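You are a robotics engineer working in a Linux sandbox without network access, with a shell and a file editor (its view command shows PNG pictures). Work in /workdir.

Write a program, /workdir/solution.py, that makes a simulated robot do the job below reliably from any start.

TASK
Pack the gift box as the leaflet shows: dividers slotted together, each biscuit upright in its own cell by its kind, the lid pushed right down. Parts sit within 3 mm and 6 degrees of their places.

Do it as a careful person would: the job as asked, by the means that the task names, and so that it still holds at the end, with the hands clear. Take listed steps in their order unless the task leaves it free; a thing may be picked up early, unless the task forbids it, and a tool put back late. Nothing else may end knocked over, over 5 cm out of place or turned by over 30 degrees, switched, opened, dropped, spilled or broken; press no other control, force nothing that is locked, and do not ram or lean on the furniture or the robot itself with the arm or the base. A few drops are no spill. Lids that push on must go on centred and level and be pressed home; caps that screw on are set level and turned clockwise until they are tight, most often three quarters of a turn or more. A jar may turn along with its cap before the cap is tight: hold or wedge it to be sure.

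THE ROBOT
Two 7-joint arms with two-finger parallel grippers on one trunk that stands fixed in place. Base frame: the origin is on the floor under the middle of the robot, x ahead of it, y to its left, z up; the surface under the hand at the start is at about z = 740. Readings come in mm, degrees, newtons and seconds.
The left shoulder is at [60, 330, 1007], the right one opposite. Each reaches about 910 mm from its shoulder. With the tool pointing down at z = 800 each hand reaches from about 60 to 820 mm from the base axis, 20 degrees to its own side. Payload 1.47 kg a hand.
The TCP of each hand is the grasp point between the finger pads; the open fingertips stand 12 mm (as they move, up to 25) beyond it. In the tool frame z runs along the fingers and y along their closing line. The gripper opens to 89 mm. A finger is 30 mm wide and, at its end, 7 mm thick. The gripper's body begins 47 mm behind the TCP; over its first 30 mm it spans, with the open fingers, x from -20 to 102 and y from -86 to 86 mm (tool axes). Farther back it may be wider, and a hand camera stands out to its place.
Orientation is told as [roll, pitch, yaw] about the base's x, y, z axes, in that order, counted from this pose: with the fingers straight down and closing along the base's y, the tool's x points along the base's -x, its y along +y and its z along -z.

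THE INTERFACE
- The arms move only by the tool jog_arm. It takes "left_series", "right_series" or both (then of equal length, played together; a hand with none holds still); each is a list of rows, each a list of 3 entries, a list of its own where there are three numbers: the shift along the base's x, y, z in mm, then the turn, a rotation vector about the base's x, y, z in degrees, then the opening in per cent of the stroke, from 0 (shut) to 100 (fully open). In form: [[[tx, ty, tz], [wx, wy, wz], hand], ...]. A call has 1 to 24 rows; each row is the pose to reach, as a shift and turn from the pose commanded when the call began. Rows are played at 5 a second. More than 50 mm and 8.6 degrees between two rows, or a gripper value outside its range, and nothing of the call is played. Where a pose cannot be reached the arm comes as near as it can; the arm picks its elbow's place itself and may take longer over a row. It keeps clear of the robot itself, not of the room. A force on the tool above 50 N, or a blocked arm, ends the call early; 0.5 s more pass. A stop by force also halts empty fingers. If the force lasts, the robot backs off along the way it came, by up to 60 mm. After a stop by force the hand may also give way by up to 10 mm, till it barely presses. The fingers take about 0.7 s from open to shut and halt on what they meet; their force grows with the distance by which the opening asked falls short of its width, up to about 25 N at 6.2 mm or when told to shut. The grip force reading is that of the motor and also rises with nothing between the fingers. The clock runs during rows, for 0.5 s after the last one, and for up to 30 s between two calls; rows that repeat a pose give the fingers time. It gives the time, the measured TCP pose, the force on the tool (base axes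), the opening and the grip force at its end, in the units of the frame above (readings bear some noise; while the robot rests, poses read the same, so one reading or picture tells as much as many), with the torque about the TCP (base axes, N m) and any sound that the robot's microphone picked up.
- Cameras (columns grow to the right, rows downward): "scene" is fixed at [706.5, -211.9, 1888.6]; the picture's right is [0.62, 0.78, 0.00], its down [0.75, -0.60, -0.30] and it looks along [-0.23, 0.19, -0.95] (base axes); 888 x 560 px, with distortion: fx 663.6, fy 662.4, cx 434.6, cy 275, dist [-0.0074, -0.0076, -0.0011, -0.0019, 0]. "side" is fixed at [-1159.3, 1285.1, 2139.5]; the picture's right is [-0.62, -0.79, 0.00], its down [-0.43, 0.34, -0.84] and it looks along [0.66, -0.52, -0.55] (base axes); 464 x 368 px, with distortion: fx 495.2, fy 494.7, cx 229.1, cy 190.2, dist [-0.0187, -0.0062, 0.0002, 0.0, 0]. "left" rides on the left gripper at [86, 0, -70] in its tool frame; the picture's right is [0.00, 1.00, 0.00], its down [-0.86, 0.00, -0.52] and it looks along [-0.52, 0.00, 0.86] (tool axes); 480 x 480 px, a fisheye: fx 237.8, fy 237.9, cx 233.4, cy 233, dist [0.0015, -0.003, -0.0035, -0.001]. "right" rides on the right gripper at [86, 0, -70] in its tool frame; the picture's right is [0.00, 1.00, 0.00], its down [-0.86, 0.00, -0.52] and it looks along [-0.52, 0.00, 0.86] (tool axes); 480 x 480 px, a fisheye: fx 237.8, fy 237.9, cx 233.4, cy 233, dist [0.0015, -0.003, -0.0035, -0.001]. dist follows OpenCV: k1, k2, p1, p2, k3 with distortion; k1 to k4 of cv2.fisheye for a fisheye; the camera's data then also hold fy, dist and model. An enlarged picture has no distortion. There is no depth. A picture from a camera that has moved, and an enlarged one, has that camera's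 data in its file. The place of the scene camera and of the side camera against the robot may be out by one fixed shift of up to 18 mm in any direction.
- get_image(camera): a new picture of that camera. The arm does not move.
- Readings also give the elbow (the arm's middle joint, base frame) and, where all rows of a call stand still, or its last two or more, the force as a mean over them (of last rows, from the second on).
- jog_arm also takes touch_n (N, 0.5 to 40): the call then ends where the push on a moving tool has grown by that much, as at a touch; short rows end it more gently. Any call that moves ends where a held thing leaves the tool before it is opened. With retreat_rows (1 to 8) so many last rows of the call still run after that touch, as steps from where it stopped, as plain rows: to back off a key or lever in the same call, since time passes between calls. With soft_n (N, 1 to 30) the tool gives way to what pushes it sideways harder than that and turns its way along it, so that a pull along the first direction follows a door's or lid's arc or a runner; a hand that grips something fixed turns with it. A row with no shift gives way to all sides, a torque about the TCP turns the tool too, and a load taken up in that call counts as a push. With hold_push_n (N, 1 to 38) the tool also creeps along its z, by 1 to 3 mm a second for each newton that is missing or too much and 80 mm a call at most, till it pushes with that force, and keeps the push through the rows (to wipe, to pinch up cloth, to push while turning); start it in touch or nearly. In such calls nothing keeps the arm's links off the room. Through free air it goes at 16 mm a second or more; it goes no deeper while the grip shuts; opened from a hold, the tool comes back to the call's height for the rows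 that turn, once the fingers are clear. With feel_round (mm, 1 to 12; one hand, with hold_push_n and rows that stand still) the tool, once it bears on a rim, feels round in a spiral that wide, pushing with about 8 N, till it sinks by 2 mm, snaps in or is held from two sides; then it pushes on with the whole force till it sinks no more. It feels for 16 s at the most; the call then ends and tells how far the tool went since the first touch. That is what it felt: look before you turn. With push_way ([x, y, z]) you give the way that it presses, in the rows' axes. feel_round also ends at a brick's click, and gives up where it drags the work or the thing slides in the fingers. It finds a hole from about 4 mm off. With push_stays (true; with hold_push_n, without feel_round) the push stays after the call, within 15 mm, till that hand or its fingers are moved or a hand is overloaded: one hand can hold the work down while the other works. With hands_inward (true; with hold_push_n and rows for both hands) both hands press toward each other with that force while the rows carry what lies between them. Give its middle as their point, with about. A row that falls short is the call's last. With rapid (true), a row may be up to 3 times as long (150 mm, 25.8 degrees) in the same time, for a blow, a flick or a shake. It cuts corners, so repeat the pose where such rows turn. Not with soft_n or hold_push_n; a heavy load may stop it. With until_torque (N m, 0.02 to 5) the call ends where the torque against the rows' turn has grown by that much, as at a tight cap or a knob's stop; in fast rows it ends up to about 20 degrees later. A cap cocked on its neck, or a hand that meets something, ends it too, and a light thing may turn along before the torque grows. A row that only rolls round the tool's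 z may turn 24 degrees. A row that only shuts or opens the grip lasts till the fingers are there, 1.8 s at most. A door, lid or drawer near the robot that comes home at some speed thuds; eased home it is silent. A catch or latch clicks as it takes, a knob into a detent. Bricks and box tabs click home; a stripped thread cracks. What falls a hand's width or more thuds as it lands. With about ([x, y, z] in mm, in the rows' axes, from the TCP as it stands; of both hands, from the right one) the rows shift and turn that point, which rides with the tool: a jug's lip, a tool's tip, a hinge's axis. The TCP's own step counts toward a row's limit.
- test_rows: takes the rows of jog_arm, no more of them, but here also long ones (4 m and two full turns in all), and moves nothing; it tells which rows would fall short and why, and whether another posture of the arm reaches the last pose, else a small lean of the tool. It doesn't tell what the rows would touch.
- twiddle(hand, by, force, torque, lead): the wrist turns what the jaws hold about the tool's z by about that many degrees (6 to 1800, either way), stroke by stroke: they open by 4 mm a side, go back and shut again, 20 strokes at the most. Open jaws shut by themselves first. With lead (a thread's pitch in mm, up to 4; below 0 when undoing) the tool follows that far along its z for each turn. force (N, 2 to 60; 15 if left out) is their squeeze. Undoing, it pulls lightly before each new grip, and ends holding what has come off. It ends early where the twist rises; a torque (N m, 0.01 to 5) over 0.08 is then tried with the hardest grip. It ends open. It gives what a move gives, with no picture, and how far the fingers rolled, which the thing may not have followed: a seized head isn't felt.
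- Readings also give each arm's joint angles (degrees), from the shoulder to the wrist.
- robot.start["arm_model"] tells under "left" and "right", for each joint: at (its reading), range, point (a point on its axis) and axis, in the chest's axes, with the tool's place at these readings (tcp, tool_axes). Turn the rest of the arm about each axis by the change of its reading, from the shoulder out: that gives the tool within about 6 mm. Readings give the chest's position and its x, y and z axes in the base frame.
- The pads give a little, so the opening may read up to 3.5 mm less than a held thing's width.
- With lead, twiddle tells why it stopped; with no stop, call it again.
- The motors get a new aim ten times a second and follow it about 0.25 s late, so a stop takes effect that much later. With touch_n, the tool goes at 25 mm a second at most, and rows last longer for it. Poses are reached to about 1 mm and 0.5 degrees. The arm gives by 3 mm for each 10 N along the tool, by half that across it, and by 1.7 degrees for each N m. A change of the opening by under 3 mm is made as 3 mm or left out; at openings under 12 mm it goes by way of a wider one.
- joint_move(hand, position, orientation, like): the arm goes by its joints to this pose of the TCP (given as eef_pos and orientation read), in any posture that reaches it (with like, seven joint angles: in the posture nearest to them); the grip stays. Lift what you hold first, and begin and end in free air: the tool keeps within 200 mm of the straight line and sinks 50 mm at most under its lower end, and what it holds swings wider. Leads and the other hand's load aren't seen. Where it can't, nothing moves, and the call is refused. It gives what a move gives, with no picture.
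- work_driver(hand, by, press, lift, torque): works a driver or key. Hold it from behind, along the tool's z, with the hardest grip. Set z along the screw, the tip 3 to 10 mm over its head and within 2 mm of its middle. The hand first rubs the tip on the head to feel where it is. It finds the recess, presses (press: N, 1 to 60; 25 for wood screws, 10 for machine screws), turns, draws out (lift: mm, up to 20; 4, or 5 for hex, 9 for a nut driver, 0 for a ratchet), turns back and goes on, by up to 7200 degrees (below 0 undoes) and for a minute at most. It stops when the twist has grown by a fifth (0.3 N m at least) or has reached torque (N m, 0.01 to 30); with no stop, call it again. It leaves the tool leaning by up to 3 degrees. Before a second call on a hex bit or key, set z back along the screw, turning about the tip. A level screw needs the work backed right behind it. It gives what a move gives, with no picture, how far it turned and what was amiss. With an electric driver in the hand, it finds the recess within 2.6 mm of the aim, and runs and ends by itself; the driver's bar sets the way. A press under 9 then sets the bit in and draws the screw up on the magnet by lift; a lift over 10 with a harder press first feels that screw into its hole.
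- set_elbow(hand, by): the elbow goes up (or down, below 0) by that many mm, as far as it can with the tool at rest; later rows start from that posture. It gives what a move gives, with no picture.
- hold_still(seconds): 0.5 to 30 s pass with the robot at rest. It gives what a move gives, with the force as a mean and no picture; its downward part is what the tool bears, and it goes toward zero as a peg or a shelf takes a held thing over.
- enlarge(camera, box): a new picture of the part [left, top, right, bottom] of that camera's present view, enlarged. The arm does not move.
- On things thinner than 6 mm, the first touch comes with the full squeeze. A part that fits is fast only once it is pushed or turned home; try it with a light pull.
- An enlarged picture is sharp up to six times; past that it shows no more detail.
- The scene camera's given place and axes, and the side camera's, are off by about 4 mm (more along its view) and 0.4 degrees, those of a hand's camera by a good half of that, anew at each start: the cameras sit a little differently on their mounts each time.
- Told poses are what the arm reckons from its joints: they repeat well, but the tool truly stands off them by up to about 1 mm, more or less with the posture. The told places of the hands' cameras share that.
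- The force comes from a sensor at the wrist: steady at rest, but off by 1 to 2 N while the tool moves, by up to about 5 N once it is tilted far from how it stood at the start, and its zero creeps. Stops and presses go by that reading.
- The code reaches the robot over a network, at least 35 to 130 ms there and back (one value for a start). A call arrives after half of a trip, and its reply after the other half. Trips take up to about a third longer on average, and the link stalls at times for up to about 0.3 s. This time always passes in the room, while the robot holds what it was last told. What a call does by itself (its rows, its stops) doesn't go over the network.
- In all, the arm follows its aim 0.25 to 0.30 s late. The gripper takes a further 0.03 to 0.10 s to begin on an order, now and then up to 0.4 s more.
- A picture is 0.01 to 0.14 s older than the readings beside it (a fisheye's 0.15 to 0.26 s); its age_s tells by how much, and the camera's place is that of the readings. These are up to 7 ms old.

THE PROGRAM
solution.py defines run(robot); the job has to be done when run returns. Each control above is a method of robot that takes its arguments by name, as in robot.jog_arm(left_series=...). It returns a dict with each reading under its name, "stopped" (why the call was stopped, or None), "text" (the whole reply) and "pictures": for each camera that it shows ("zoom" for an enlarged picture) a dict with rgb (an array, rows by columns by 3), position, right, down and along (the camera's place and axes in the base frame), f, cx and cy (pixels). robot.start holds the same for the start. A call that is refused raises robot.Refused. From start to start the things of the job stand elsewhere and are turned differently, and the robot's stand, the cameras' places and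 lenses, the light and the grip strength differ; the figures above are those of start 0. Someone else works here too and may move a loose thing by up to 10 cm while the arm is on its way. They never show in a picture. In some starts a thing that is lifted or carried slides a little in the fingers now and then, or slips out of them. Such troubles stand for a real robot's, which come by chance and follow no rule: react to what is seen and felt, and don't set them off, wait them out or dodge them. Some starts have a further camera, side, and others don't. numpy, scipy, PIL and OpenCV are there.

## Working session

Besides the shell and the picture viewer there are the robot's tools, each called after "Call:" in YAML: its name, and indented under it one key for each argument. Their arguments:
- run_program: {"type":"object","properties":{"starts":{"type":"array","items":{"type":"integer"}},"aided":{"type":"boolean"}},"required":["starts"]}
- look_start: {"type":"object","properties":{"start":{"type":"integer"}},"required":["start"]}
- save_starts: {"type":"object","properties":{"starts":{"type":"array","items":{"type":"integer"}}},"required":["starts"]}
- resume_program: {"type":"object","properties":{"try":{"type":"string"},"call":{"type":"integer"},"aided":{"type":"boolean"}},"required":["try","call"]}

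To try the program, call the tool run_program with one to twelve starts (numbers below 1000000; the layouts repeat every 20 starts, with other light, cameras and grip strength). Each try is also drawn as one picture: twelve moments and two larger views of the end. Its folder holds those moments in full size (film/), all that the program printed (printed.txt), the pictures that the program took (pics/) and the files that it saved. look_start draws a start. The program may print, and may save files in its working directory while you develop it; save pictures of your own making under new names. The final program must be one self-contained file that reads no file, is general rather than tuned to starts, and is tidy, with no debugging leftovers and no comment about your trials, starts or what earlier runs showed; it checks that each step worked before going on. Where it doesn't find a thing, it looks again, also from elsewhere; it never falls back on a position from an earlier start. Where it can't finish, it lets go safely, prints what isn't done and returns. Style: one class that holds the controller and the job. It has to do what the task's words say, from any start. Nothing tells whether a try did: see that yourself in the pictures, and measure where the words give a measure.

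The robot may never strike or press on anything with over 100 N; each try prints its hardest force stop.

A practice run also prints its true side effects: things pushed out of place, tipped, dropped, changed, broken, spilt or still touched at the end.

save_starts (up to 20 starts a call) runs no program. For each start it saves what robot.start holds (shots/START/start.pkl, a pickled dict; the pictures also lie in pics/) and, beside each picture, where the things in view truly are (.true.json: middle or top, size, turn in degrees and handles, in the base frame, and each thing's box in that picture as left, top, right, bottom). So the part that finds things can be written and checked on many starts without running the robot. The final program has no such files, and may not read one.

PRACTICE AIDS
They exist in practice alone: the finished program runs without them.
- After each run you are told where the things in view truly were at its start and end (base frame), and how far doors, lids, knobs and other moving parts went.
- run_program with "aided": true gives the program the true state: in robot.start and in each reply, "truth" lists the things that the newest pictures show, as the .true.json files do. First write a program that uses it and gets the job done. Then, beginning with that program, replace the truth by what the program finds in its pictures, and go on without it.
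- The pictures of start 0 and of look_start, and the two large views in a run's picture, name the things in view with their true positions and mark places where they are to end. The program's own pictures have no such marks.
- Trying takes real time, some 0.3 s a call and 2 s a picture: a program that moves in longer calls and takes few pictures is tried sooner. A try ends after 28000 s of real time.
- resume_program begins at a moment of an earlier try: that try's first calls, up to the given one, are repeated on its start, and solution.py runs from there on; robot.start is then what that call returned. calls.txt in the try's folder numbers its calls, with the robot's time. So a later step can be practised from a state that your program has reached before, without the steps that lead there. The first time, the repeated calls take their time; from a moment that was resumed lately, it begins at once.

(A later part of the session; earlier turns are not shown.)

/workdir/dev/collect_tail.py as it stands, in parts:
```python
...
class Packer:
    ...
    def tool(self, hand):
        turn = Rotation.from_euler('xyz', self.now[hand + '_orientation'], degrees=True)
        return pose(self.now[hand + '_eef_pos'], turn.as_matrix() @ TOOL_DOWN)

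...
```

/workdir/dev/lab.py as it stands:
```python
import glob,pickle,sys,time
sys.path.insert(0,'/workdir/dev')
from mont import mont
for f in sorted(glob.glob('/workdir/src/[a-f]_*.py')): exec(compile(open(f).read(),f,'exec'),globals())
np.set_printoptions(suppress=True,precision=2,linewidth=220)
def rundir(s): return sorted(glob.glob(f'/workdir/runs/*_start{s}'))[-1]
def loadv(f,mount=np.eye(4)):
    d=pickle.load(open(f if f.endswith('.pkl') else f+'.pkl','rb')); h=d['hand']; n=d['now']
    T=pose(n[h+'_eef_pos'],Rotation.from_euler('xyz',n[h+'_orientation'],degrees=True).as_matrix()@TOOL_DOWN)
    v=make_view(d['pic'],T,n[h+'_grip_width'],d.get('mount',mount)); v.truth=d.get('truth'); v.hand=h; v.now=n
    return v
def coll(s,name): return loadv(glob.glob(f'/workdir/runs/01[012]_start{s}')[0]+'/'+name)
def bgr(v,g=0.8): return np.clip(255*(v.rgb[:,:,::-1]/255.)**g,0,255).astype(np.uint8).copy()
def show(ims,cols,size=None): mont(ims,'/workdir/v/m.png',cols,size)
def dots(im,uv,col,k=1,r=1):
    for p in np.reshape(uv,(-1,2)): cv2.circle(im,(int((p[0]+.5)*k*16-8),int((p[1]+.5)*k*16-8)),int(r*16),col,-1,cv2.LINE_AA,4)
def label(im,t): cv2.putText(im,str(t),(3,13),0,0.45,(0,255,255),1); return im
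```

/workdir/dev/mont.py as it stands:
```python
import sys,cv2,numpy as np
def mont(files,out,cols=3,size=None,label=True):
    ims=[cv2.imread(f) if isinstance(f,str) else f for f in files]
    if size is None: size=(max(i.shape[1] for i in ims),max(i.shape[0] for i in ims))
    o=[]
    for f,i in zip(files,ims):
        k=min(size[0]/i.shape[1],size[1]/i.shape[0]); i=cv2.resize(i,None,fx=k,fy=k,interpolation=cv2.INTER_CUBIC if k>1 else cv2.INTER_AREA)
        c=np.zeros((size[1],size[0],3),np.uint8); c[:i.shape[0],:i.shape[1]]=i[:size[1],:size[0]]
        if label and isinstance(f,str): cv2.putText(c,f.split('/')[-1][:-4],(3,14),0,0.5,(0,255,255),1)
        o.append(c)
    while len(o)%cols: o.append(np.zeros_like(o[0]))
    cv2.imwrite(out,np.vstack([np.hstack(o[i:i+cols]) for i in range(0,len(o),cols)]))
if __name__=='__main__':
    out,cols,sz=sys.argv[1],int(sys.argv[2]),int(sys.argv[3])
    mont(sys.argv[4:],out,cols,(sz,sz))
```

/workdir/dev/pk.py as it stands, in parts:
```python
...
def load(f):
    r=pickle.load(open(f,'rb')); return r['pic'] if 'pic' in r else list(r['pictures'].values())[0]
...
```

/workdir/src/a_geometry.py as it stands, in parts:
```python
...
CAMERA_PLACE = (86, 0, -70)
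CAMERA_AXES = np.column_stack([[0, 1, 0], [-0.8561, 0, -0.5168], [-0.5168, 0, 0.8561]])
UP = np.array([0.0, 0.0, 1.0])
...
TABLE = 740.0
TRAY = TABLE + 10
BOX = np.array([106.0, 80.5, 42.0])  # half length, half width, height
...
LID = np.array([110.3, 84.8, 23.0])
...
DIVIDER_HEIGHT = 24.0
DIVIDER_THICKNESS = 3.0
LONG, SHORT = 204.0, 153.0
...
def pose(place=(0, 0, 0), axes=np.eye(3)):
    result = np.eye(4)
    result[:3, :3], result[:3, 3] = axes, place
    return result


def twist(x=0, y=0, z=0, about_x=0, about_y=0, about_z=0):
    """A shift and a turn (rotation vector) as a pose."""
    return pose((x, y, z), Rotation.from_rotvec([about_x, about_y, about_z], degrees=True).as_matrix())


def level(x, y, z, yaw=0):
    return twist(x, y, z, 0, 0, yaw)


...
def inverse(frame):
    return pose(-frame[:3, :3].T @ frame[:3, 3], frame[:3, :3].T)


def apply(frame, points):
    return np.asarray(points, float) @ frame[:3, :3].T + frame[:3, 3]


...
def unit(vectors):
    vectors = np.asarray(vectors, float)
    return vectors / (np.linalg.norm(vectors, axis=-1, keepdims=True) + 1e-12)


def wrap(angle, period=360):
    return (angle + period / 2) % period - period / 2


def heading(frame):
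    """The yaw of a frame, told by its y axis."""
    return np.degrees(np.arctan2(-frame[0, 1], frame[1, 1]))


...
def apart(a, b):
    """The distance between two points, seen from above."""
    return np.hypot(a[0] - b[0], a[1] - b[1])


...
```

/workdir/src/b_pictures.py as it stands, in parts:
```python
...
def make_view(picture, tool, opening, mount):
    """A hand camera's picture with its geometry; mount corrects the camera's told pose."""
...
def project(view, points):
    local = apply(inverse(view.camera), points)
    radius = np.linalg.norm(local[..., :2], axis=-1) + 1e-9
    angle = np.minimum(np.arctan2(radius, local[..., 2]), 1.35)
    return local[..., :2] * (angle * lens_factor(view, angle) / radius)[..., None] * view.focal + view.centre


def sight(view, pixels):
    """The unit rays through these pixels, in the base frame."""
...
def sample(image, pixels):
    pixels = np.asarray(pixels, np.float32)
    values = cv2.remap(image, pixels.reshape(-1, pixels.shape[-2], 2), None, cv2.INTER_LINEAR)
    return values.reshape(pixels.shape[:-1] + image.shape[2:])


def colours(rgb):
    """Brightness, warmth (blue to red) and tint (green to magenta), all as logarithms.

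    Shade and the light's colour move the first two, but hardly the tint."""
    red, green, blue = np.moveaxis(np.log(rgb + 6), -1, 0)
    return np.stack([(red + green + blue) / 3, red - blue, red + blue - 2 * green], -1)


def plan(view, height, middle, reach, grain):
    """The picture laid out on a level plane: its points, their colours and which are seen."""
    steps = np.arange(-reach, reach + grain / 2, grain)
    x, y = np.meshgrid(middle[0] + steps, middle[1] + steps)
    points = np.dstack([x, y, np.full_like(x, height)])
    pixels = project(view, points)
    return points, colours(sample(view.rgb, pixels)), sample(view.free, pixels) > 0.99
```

View /workdir/v/m.png

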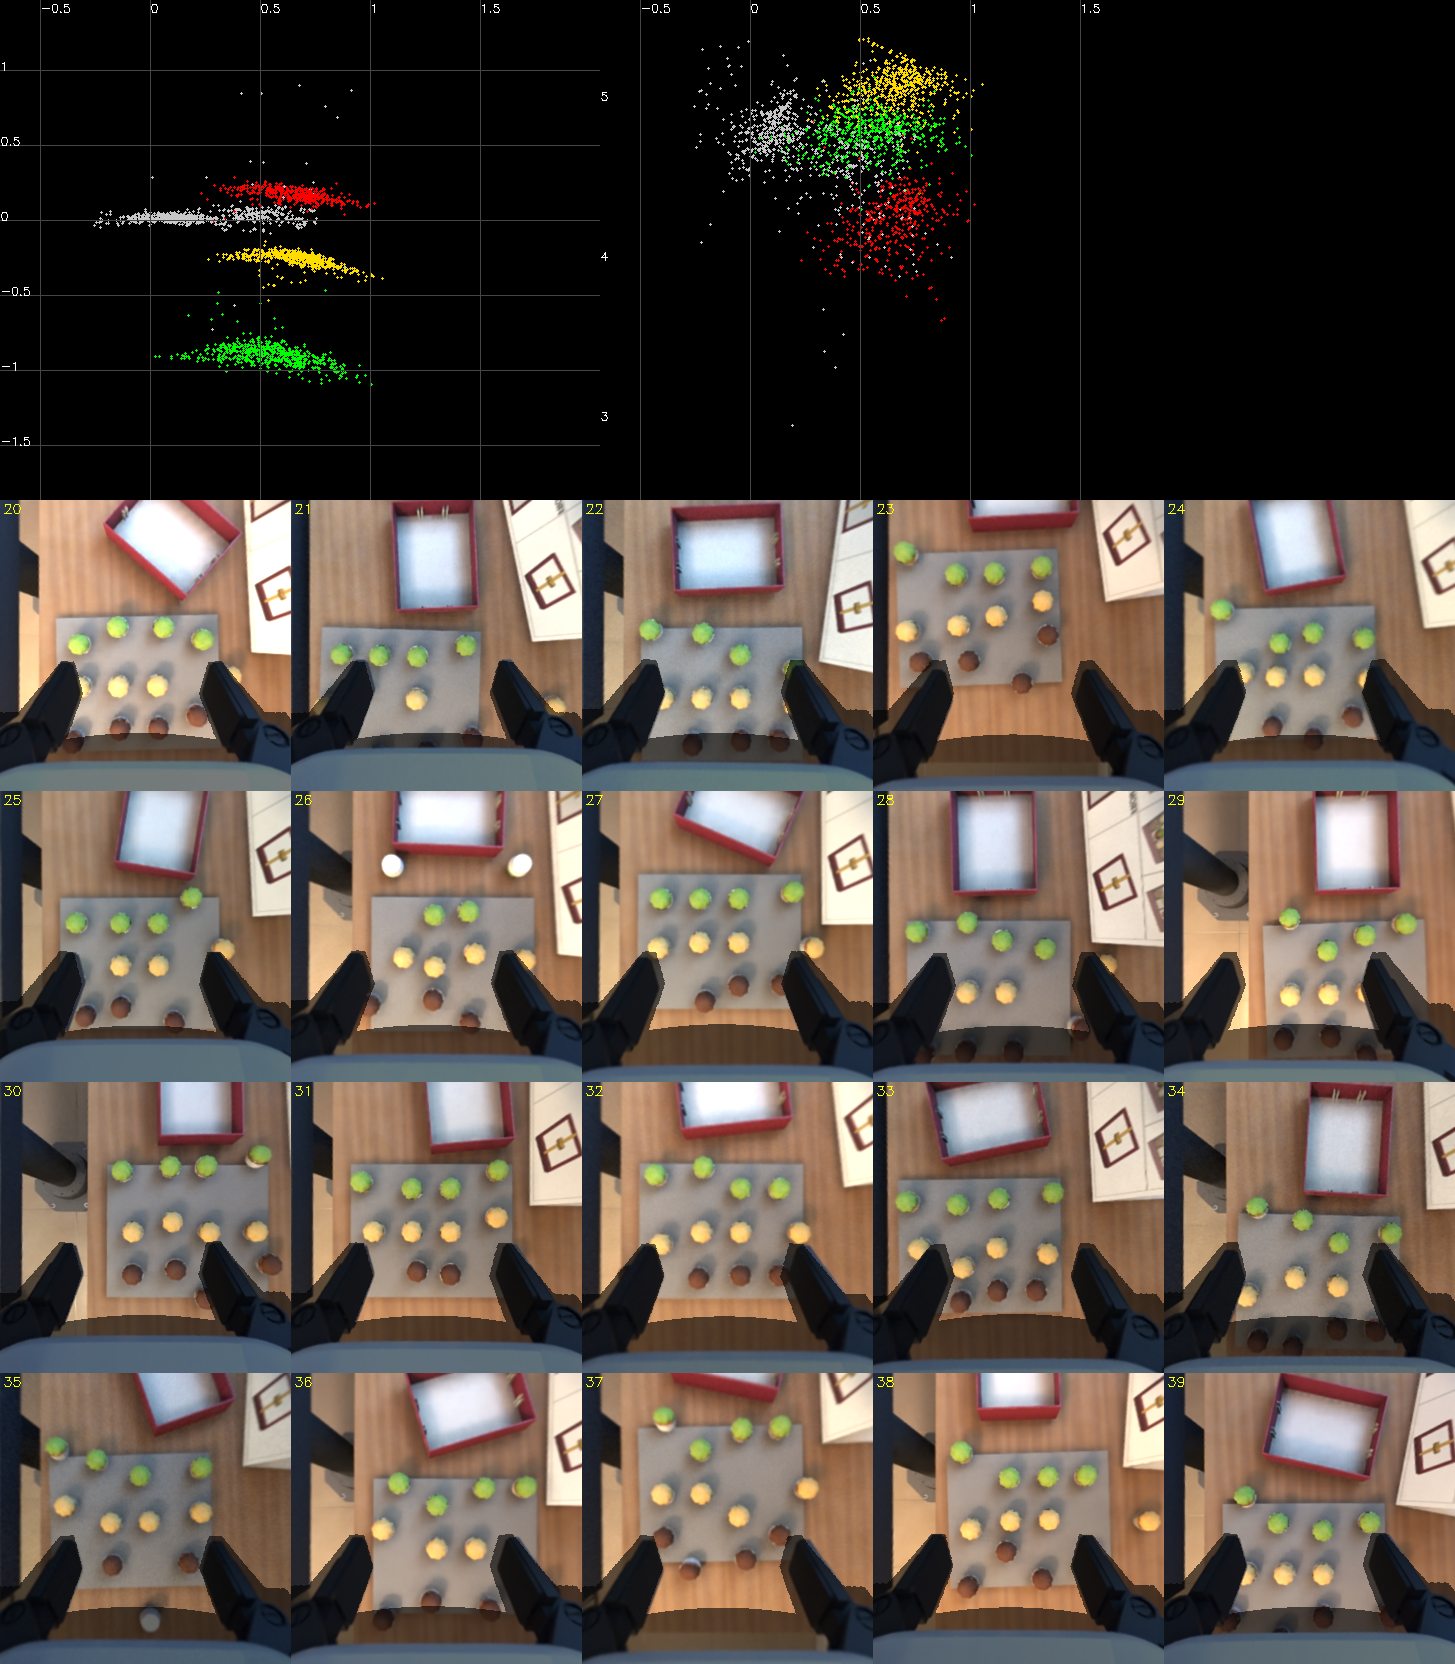

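```bash
cd /workdir && cat > src/c_shapes.py <<'E'


# ---------------------------------------------------------------- box, lid, dividers, leaflet

def shape(half_length, half_width, profile, tint):
    """An oblong thing; profile lists its side's corners as (inset, height), tint is +1 for magenta, -1 for yellow."""
    return SimpleNamespace(half=(half_length, half_width), profile=profile, tint=tint)


BOX_SHAPE = shape(*BOX[:2], [(0, 0), (0, BOX[2] - 1.7), (1, BOX[2])], 1)
LID_SHAPE = shape(*LID[:2], [(0, 0), (0, LID[2])], 1)


def divider_shape(length, standing=True):
    width, height = (DIVIDER_THICKNESS, DIVIDER_HEIGHT)[::1 if standing else -1]
    return shape(length / 2, width / 2, [(0, 0), (0, height)], -1)


def outline(form, eye):
    """Points on a shape's silhouette, each with the way along it and the way out, in the shape's frame."""
    points, along, outward = [], [], []
    for axis in (0, 1):
        out, way = np.eye(3)[axis], np.eye(3)[1 - axis]
        reach = max(form.half[1 - axis] - 7, 0.4)
        for sign in (1, -1):
            inset, height = max(form.profile,
                                key=lambda p: (form.half[axis] - p[0] - sign * eye[axis]) / (eye[2] - p[1]))
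            for step in np.linspace(-reach, reach, max(int(reach / 1.5), 5)):
                points.append(sign * out * (form.half[axis] - inset) + way * step + UP * height)
                along.append(way)
                outward.append(sign * out)
    return np.array(points), np.array(along), np.array(outward)


def trace(view, form, frame, reach):
    """Seeks the step in tint within reach pixels of each point of a shape's silhouette."""
    points, along, outward = outline(form, apply(inverse(frame), view.eye))
    pixels = project(view, apply(frame, points))
    tangent = unit(project(view, apply(frame, points + along)) - pixels)
    normal = tangent[:, ::-1] * [-1, 1]
    normal *= np.sign(np.sum((project(view, apply(frame, points + outward)) - pixels) * normal, 1))[:, None]
    steps = np.arange(-reach - 2, reach + 2.01, 0.25)
    lines = pixels[:, None] + normal[:, None] * steps[:, None]
    rgb = np.mean([sample(view.rgb, lines + tangent[:, None] * side) for side in (-0.6, 0, 0.6)], 0)
    tint = form.tint * colours(rgb)[..., 2]
    ink = form.tint * rgb @ [1, -2, 1]
    steps, drop, slope = steps[8:-8], tint[:, 2:-14] - tint[:, 14:-2], ink[:, 5:-11] - ink[:, 11:-5]
    coarse = np.argmax(drop * (1 - 0.4 * (steps / reach) ** 2), 1)
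    fine = np.argmax(np.where(np.abs(steps - steps[coarse, None]) <= 1.5, slope, 0), 1).clip(2, len(steps) - 3)
    index = np.arange(len(points))
    before, peak, after = (slope[index, fine + k] for k in (-2, 0, 2))
    offset = steps[fine] + 0.5 * np.clip(0.5 * (before - after) / np.minimum(before - 2 * peak + after, -1e-6), -1, 1)
    seen = np.min([sample(view.free, pixels + normal * k) for k in (-2, 0, 2.5)], 0) > 0.5
    found = seen & (drop[index, coarse] > (0.25 if form.tint > 0 else 0.12)) & (peak >= np.maximum(before, after))
    return SimpleNamespace(points=points[found], along=along[found], outward=outward[found], seen=outward[seen],
                           rays=sight(view, pixels + normal * offset[:, None])[found] @ view.camera[:3, :3])


def misfit(edges, camera, frame):
    """By how many pixels the traced edges miss the shape."""
    local = inverse(camera) @ frame
    planes = unit(np.cross(apply(local, edges.points), edges.along @ local[:3, :3].T))
    return 238 * np.sum(planes * edges.rays, 1)


def side_shares(traces, errors):
    """For each side (+x, -x, +y, -y) of a fitted shape: how many points are in sight and how many fit."""
    sides = np.array([[1, 0, 0], [-1, 0, 0], [0, 1, 0], [0, -1, 0]]).T
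    seen = np.vstack([t.seen for t in traces])
    fitting = np.vstack([t.outward for t in traces])[np.abs(errors) < 1.2]
    return np.sum(seen @ sides > 0.5, 0), np.sum(fitting @ sides > 0.5, 0)


def fit_shape(views, form, frame, spread, reaches=(8, 4, 2)):
    """Fits a shape to its edges. spread tells how far it may be off in each of its own six freedoms.

    Returns its frame, or None where the pictures don't bear it out."""
    spread = np.array(spread, float)
    free = np.flatnonzero(spread)
    change = np.zeros(6)

    def errors(values):
        change[free] = values
        moved = frame @ twist(*change)
        return np.concatenate([misfit(t, v.camera, moved) for t, v in zip(traces, views)] + [values / spread[free]])

    for reach in reaches:
        traces = [trace(view, form, frame @ twist(*change), reach) for view in views]
        result = least_squares(errors, change[free], loss='soft_l1' if reach > 2 else 'cauchy', f_scale=0.5)
        change[free] = result.x
    seen, fitting = side_shares(traces, result.fun[:-len(free)])
    if fitting.sum() < 0.5 * seen.sum() or fitting[:2].sum() < max(2, 0.3 * seen[:2].sum()) or fitting[2:].sum() < 15:
        return None
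    return frame @ twist(*change)


def fit_mount(views, box):
    """Finds how the camera sits on the hand from views of the box; returns that, the box and the misfit."""
    values = np.zeros(9)

    def unpack(x):
        return twist(*x[:6]), box @ level(x[6], x[7], 0, x[8])

    def errors(x):
        mount, frame = unpack(x)
        return np.concatenate([misfit(t, v.told @ mount, frame) for t, v in zip(traces, views)]
                              + [x[:3] / 2, x[3:6] / 0.1])

    for reach in (9, 4, 2):
        mount, frame = unpack(values)
        for view in views:
            view.camera = view.told @ mount
        traces = [trace(view, BOX_SHAPE, frame, reach) for view in views]
        values = least_squares(errors, values, loss='soft_l1', f_scale=0.3).x
    mount, frame = unpack(values)
    share = min(np.sum(np.abs(misfit(t, v.told @ mount, frame)) < 1) / max(len(t.seen), 1) for t, v in zip(traces, views))
    return mount, frame, share


def ramp(values, low, high):
    return np.clip((values - low) / (high - low), 0, 1)


def seek_frame(view, lid):
    """Finds the box, or the lid, which looks like it but has a ribbon, anywhere in a view."""
    form, base = (LID_SHAPE, TRAY) if lid else (BOX_SHAPE, TABLE)
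    top, grain = form.profile[-1][1], 3
    magenta = 0
    for height, weight in ((top - 1, 0.6), (8, 0.4)):
        points, colour, seen = plan(view, base + height, view.eye, 450, grain)
        magenta = magenta + weight * np.where(seen, ramp(colour[..., 2], 0.2, 0.6), 0.4)
    x, y = np.meshgrid(*[np.arange(-48, 49) * grain] * 2)
    candidates = []
    for yaw in range(0, 180, 3):
        local = apply(level(0, 0, 0, -yaw), np.dstack([x, y, 0 * x]))
        ring = np.abs(np.max(np.abs(local[..., :2]) - form.half, -1) + 2) < 2
        score = cv2.matchTemplate(np.float32(magenta), np.float32(ring / ring.sum()), cv2.TM_CCORR)
        for _ in range(2):
            _, best, _, (column, row) = cv2.minMaxLoc(score)
            candidates.append((best, *points[row + 48, column + 48, :2], yaw))
            cv2.circle(score, (column, row), 40, 0, -1)
    tried = []
    for best, x, y, yaw in sorted(candidates, reverse=True):
        if best < 0.55 or len(tried) == 5:
            break
        if any(apart((x, y), other) < 12 and abs(wrap(yaw - other[2], 180)) < 5 for other in tried):
            continue
        tried.append((x, y, yaw))
        frame = fit_shape([view], form, level(x, y, base, yaw), (20, 20, 0, 0, 0, 10))
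        if frame is not None and ribboned(view, form, frame) == lid:
            return frame
    return None


def ribboned(view, form, frame):
    """Whether a ribbon crosses the middle of the long sides; None where they are out of sight."""
    spots = [(x, side * (form.half[1] - 2), form.profile[-1][1]) for side in (1, -1) for x in (-4, 0, 4)]
    pixels = project(view, apply(frame, spots))
    tints = colours(sample(view.rgb, pixels))[sample(view.free, pixels) > 0.5, 2]
    return bool(np.median(tints) < 0.1) if len(tints) else None


def within(frame, half, points, margin=0):
    """Which points lie over an oblong."""
    return np.all(np.abs(apply(inverse(frame), points)[..., :2]) < np.add(half[:2], margin), -1)


def blobs(mask, points, least):
    """The points of each patch of a plan that has at least so many of them."""
    count, labels, stats, _ = cv2.connectedComponentsWithStats(np.uint8(mask))
    return [points[labels == k] for k in range(1, count) if stats[k, cv2.CC_STAT_AREA] >= least]


def seek_strips(view, height):
    """Yellow strips as long as a divider: their length, their width and their frame at that height."""
    points, colour, seen = plan(view, height, view.eye, 330, 1.5)
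    strips = []
    for patch in blobs(seen & (colour[..., 2] < -0.14), points, 150):
        (x, y), (length, width), yaw = cv2.minAreaRect(np.float32(patch[:, :2]))
        if width > length:
            length, width, yaw = width, length, yaw + 90
        for kind in (LONG, SHORT):
            if abs(length / kind - 1) < 0.13 and width < 36:
                strips.append((kind, width, level(x, y, height, yaw)))
    return strips


def seek_leaflet(views, box):
    """Points all over the leaflet, which leans back from the longest near edge of the largest white patch."""
    paper = False
    for view in views:
        points, colour, seen = plan(view, TABLE + 1, box[:3, 3], 560, 3)
        wood = np.median(colour[seen & within(box, BOX, points, 60) & ~within(box, BOX, points, 20)], 0)
        white = colour[..., 0] - wood[0] - 0.6 * (colour[..., 1] - wood[1])
        paper = paper | (seen & (white > 0.55) & (np.abs(colour[..., 2]) < 0.2))
    paper &= ~within(box, BOX, points, 3) & (points[..., 0] > box[0, 3])
    paper = cv2.morphologyEx(np.uint8(paper), cv2.MORPH_OPEN, np.ones((3, 3)))
    patches = blobs(cv2.morphologyEx(paper, cv2.MORPH_CLOSE, np.ones((3, 3))), points, 1500)
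    if not patches:
        return None
    hull = cv2.approxPolyDP(cv2.convexHull(np.float32(max(patches, key=len)[:, :2])), 7, True)[:, 0]
    start, end = max(zip(hull, np.roll(hull, -1, 0)), key=lambda edge: edge[0][1] - edge[1][1])
    return start, end
E
cat > dev/t1.py <<'E'
from lab import *
ims=[]
for s in range(20,40):
    R1,R2,L1,L2=[coll(s,n) for n in('R1','R2','L1','L2')]
    tb=[t for t in R1.truth if t['name']=='gift box'][0]; out=[]
    t0=time.time()
    for v in(R1,R2,L1):
        f=seek_frame(v,False)
        out.append('None' if f is None else '%4.1f %4.1f %4.1f'%(*(f[:2,3]-tb['centre'][:2]),wrap(heading(f)-tb['yaw'],180)))
    for v in(R1,coll(s,'K0'),coll(s,'K1')):
        f=seek_frame(v,True); out.append('None' if f is None else '%5.1f %5.1f %4.1f'%(*f[:2,3],wrap(heading(f),180)))
    st=seek_strips(R1,774)
    print(s,' | '.join(out),[int(k) for k,w,f in st],round(time.time()-t0,1))
    box=level(*tb['centre'][:2],740,tb['yaw'])
    e=seek_leaflet([R2,L1],box)
    p,c,seen=plan(L1,741,(650,100),330,2.4); im=np.clip(sample(L1.rgb,project(L1,p))[:,:,::-1],0,255).astype(np.uint8).copy()
    if e is not None: cv2.line(im,*[tuple(np.int32((q-p[0,0,:2])/2.4)) for q in e],(0,0,255),1); label(im,'%d %d %d'%(s,np.linalg.norm(e[0]-e[1]),np.degrees(np.arctan2(*(e[0]-e[1])))))
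    ims.append(im)
show(ims,5)
E
cd dev; python3 t1.py
```

```text
20 -5.6  2.3  0.2 | -5.3  1.4  0.3 |  0.8 -1.8  0.0 | 535.7 -251.2 89.8 | None | 534.7 -254.1 89.5 [204, 153, 153, 153] 1.7
21 -1.2  4.0 -0.4 | -1.3  3.2 -0.5 |  1.6 -1.3 -0.6 | 474.9 -153.8 -82.7 | None | 474.2 -153.9 -82.9 [204, 153, 153, 153, 153] 1.7
22 -0.2  1.3  0.6 | -0.2 -0.1  0.4 |  4.7 -0.1  0.4 | 542.2 -218.9 -86.5 | 540.9 -218.4 -86.4 | 541.0 -218.7 -86.4 [204, 153, 153, 153, 153] 1.8
23 -0.7 -0.8 -0.3 | -1.0 -1.1 -0.4 |  0.4  4.0 -0.1 | 494.5 -347.8 88.6 | 495.3 -346.7 88.8 | 495.4 -346.6 88.9 [153] 1.6
24  2.2  2.2  0.1 |  1.4  1.8  0.1 |  0.4  2.5  0.3 | 549.9 -239.5 89.8 | None | None [204, 153, 153, 153, 153] 1.7
25 -1.2  1.3  0.3 | -1.0 -0.6  0.4 |  2.2 -0.2  0.3 | 530.8 -247.5 -86.2 | 530.4 -249.5 -86.2 | 530.2 -249.9 -86.3 [204, 153, 153, 153] 1.6
26 -4.3  6.0  0.2 | -3.0  4.0  0.5 |  0.0 -2.9  0.3 | 593.3 -215.5 88.4 | 593.9 -217.3 88.2 | 594.0 -217.4 88.2 [204, 204, 153, 153, 153] 2.1
27 -0.0  7.2  0.2 | -4.1  2.4  0.4 |  1.0 -0.1  0.3 | 548.2 -259.3 89.5 | 546.3 -258.8 89.4 | 546.7 -259.4 89.4 [204, 153, 153, 153, 153] 2.5
28 -0.8 -0.5 -0.1 |  0.1  0.2 -0.1 |  3.7 -2.6 -0.3 | 488.7 -232.0 88.2 | None | None [153, 153, 153, 153] 2.0
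29 -0.7  3.4  0.1 | -2.1  0.5  0.2 | -1.1  0.8  0.4 | 647.6 -188.7 89.8 | 646.5 -188.5 89.8 | 646.8 -188.4 89.8 [204, 204, 153, 153, 153] 1.8
30 -1.6 -0.8 -0.2 | -1.1 -0.1 -0.1 |  5.5 -0.7  0.4 | 639.5 -297.0 89.7 | None | None [204, 204, 153, 153, 153] 1.9
31  1.9  2.2 -0.1 |  0.8 -1.0 -0.4 |  4.6 -3.1 -0.3 | 531.8 -283.9 86.8 | 529.4 -285.4 87.0 | 529.3 -285.5 87.0 [204, 153, 153, 153] 1.6
32 -2.3  4.4  0.4 | -2.5  1.1  0.4 |  1.1 -4.7  0.7 | 533.0 -299.7 86.8 | 532.1 -299.8 86.8 | 531.9 -299.8 86.9 [204, 153, 153, 153] 1.7
33  0.4  5.3  0.5 | -0.1  2.6  0.6 | -0.4 -3.8  0.3 | 497.6 -261.5 88.8 | 497.0 -262.2 88.9 | 497.5 -262.5 88.8 [153, 153, 153] 1.7
34  3.5  4.2 -0.7 | -0.3  1.0 -0.8 |  0.3  2.7 -0.5 | 588.0 -199.2 -86.9 | 586.0 -198.7 -86.9 | 586.1 -198.6 -86.8 [204, 204, 153, 153, 153] 1.6
35  2.1  3.5 -0.2 |  0.1  2.0 -0.3 |  2.9 -0.0  0.1 | 568.3 -366.5 -88.1 | 562.7 -362.0 -88.1 | 561.9 -361.2 -87.9 [153, 153, 153, 153] 1.8
36  0.4  5.3 -0.0 |  0.6  4.2 -0.0 |  5.8 -3.5  0.1 | 623.3 -289.1 -14.0 | 623.8 -290.5 -13.9 | 623.9 -290.5 -13.8 [204, 204, 153, 153, 153] 1.7
37 -3.4  1.6  0.2 | -1.9  2.8  0.1 |  6.5 -7.8 -0.1 | 536.9 -336.5 -85.1 | None | None [153] 1.8
38 -3.9 -1.3  0.1 | -3.5 -1.7 -0.0 |  0.2 -2.8  0.2 | None | None | None [204, 204, 153, 153] 2.1
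39  1.5  1.5 -0.1 | -0.5  2.1 -0.1 |  3.2 -1.5 -0.3 | 542.9 -235.4 -89.0 | 541.8 -236.1 -88.9 | 541.3 -236.3 -88.9 [204, 153, 153, 153] 1.7
```

View /workdir/v/m.png

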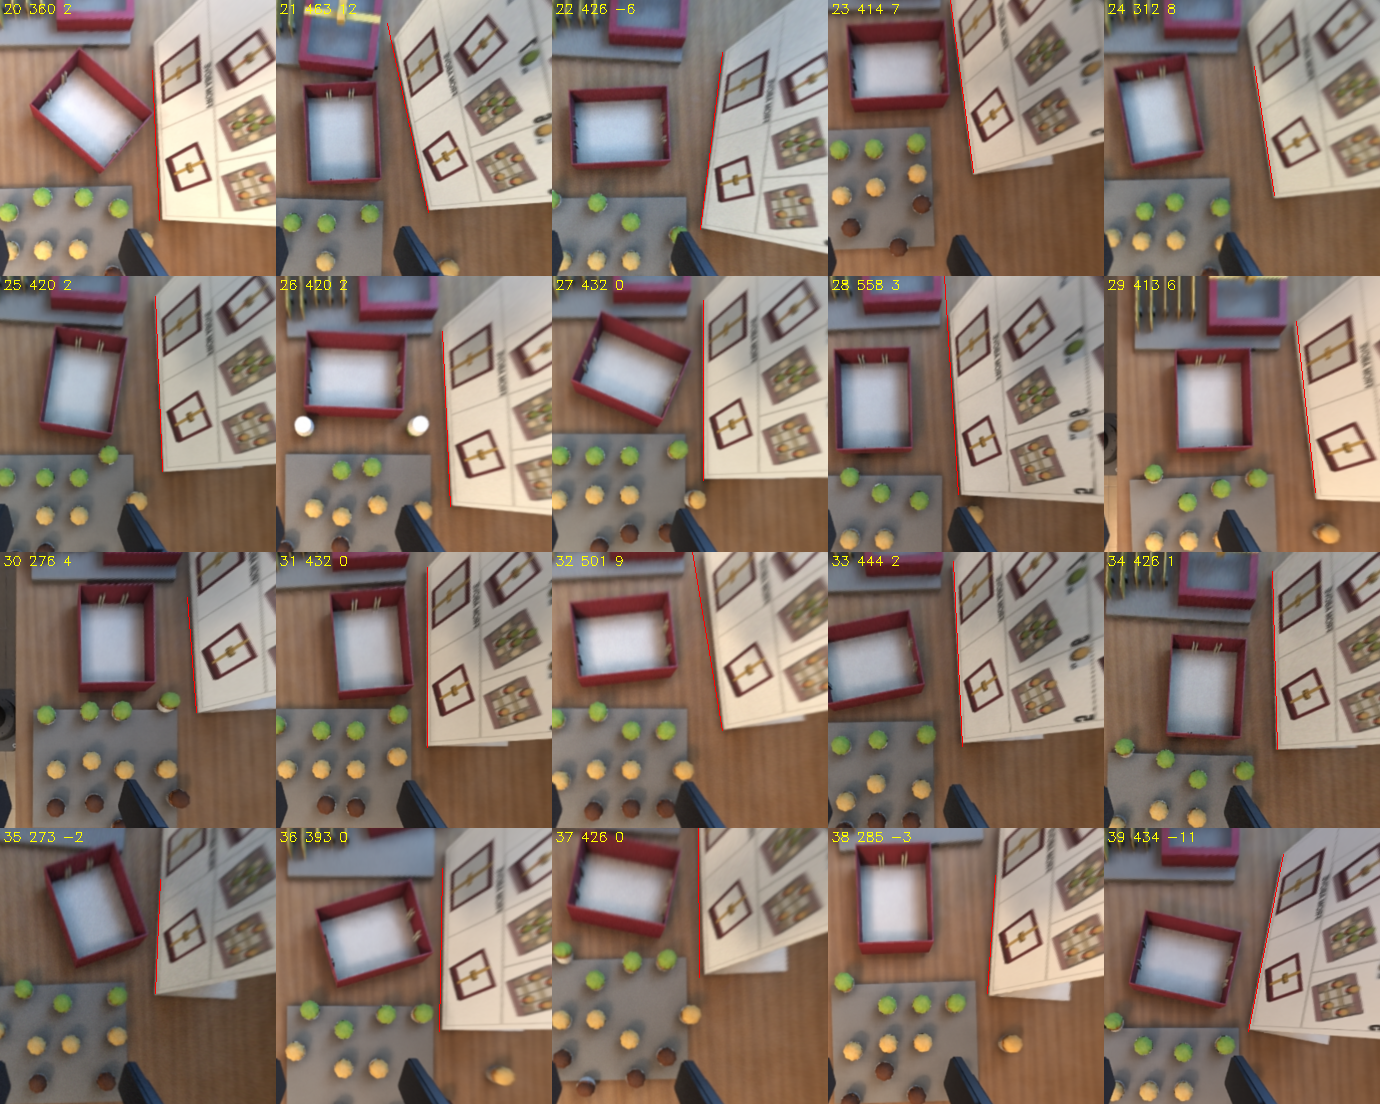

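```bash
cd /workdir/dev; cat >> lab.py <<'E'
def overlay(v,form,frame,k=1,reach=3):
    im=cv2.resize(bgr(v),None,fx=k,fy=k,interpolation=cv2.INTER_CUBIC)
    P,_,_=outline(form,apply(inverse(frame),v.eye)); dots(im,project(v,apply(frame,P)),(255,0,0),k,0.8)
    t=trace(v,form,frame,reach)
    if len(t.rays): dots(im,project(v,v.eye+100*t.rays@v.camera[:3,:3].T),(0,255,0),k,0.8)
    return im
E
python3 - <<'E'
from lab import *
ims=[]
for s,n,g in((38,'R1',(589,-325,85)),(38,'K0',(589,-325,85)),(24,'K1',(549,-240,90)),(30,'K1',(639,-297,90)),(21,'K0',(474,-154,-83))):
    v=coll(s,n); ims.append(overlay(v,LID_SHAPE,level(g[0],g[1],TRAY,g[2]),1,8))
for s in(23,33,37,20):
    v=coll(s,'R1'); p,c,seen=plan(v,774,v.eye,240,1); im=sample(v.rgb,project(v,p))[:,:,::-1].astype(np.uint8).copy(); im[seen&(c[...,2]<-.14)]=(0,0,255); ims.append(im)
show(ims,3,(480,480))
E
```

```text
(no output)
```

View /workdir/v/m.png

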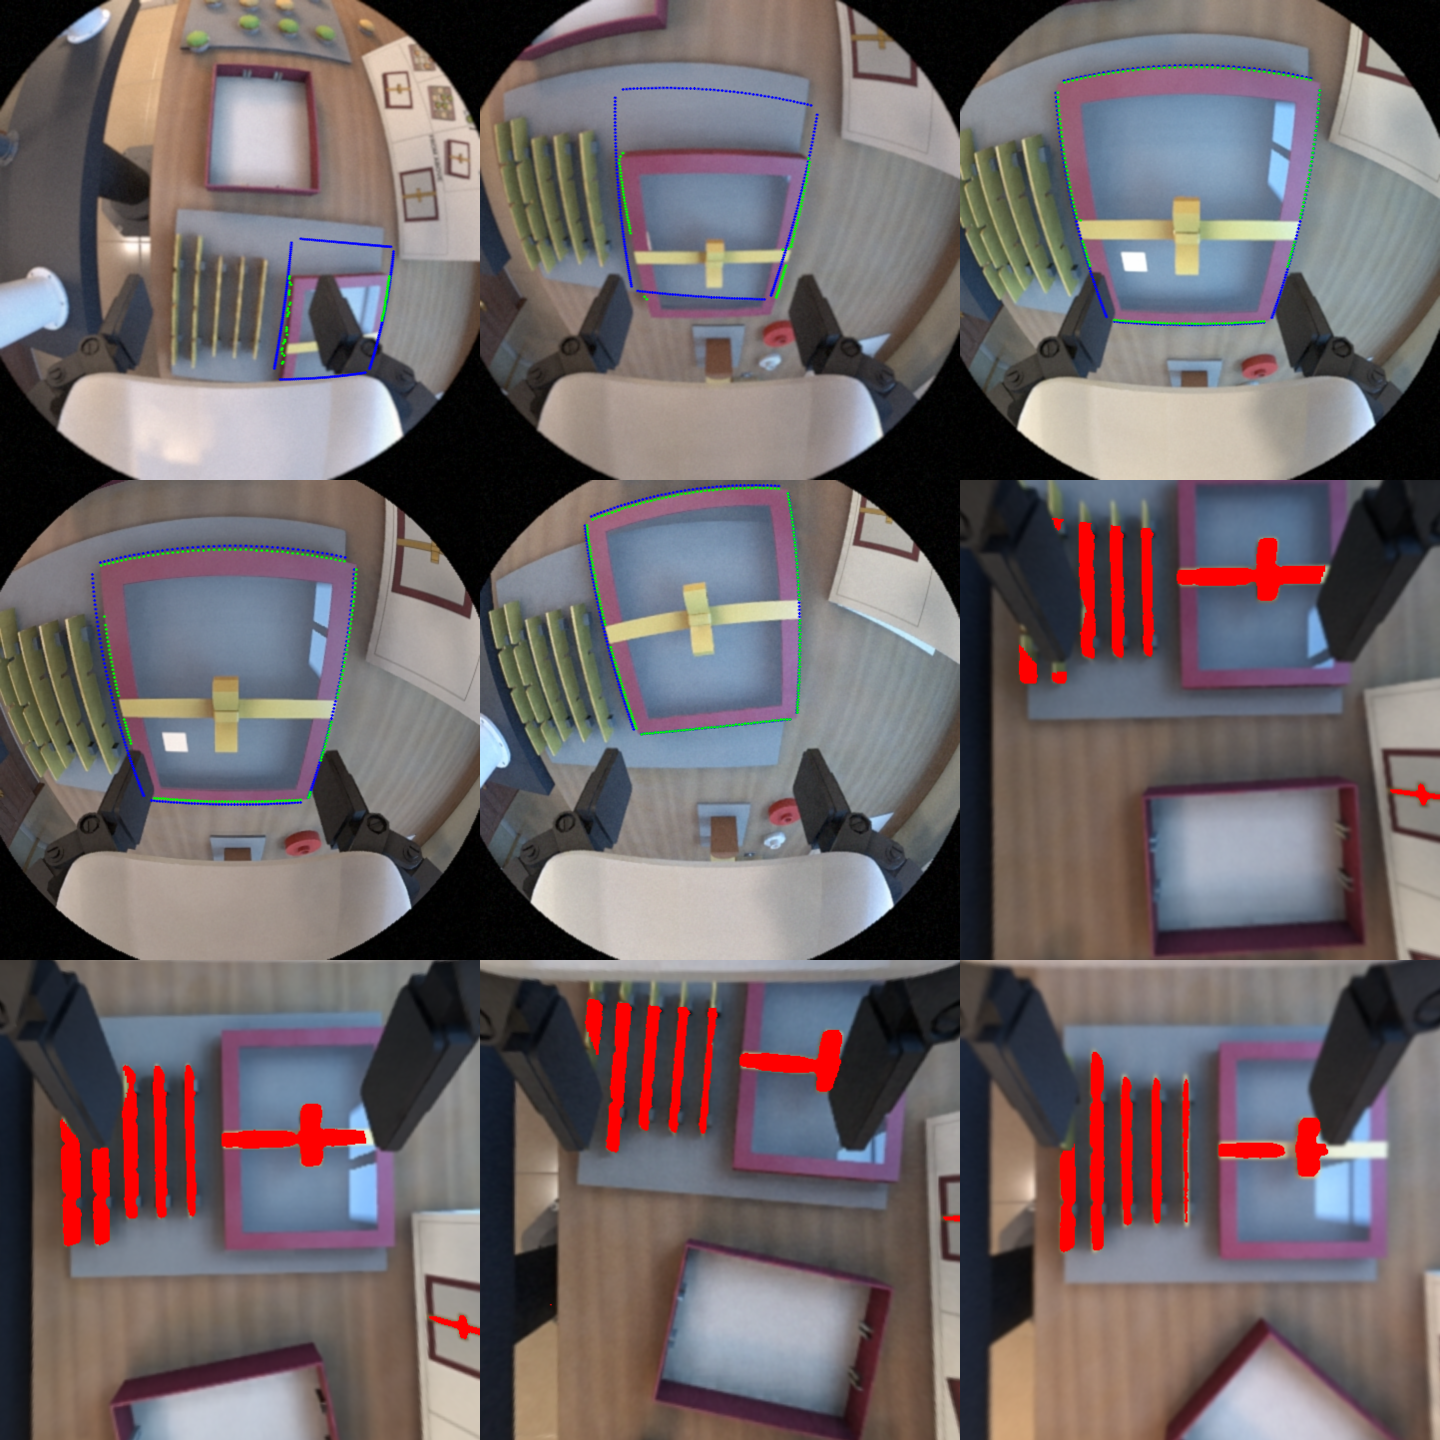

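```bash
cd /workdir/dev; cat >> lab.py <<'E'
def old(f,T=None,w=38,mount=np.eye(4)):
    d=pickle.load(open(f+'.pkl','rb')); pic=list(d['pictures'].values())[0]
    R=Rotation.from_matrix(np.column_stack([pic['right'],pic['down'],pic['along']])).as_matrix()
    v=make_view(pic,pose(pic['position'],R)@inverse(pose(CAMERA_PLACE,CAMERA_AXES)),w,mount); v.truth=d.get('truth'); return v
def patch(v,c,half=40,g=0.4):
    a=unit(np.subtract(c,v.eye)); r=unit(np.cross(v.camera[:3,1],a)); d=np.cross(a,r)
    s=np.arange(-half,half,g); return sample(v.rgb,project(v,np.array(c)+s[None,:,None]*r+s[:,None,None]*d))
E
python3 - <<'E'
from lab import *
L=[]
m=twist(0.36,-0.94,0.7,0.12,-0.11,0.27)
for n in('h0','h3','h9'):
    v=old('../runs/009_start0/'+n,mount=m); L.append(patch(v,apply(v.tool,[0,0,24])))
v=old('../runs/009_start0/p9',mount=m); B=level(529.5,59,760,41.1)
L+=[patch(v,apply(B,p)) for p in([-76.5,51,0],[-25.5,-51,0])]
for s,n in((37,'B1b'),(22,'B0b'),(35,'B0b')):
    v=coll(s,n); t=sorted([t for t in v.truth if 'bisc' in t['name']],key=lambda t:apart(t['centre'],v.tool[:3,3]))[0]; L.append(patch(v,t['centre']))
ims=[p[:,:,::-1].astype(np.uint8) for p in L]
for ch,lo,hi in((0,2.8,5.5),(1,-.5,1.5),(2,-.5,.5)):
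    ims+=[cv2.applyColorMap(np.uint8(255*ramp(colours(p)[...,ch],lo,hi)),cv2.COLORMAP_TURBO) for p in L]
show(ims,8)
E
```

```text
(no output)
```

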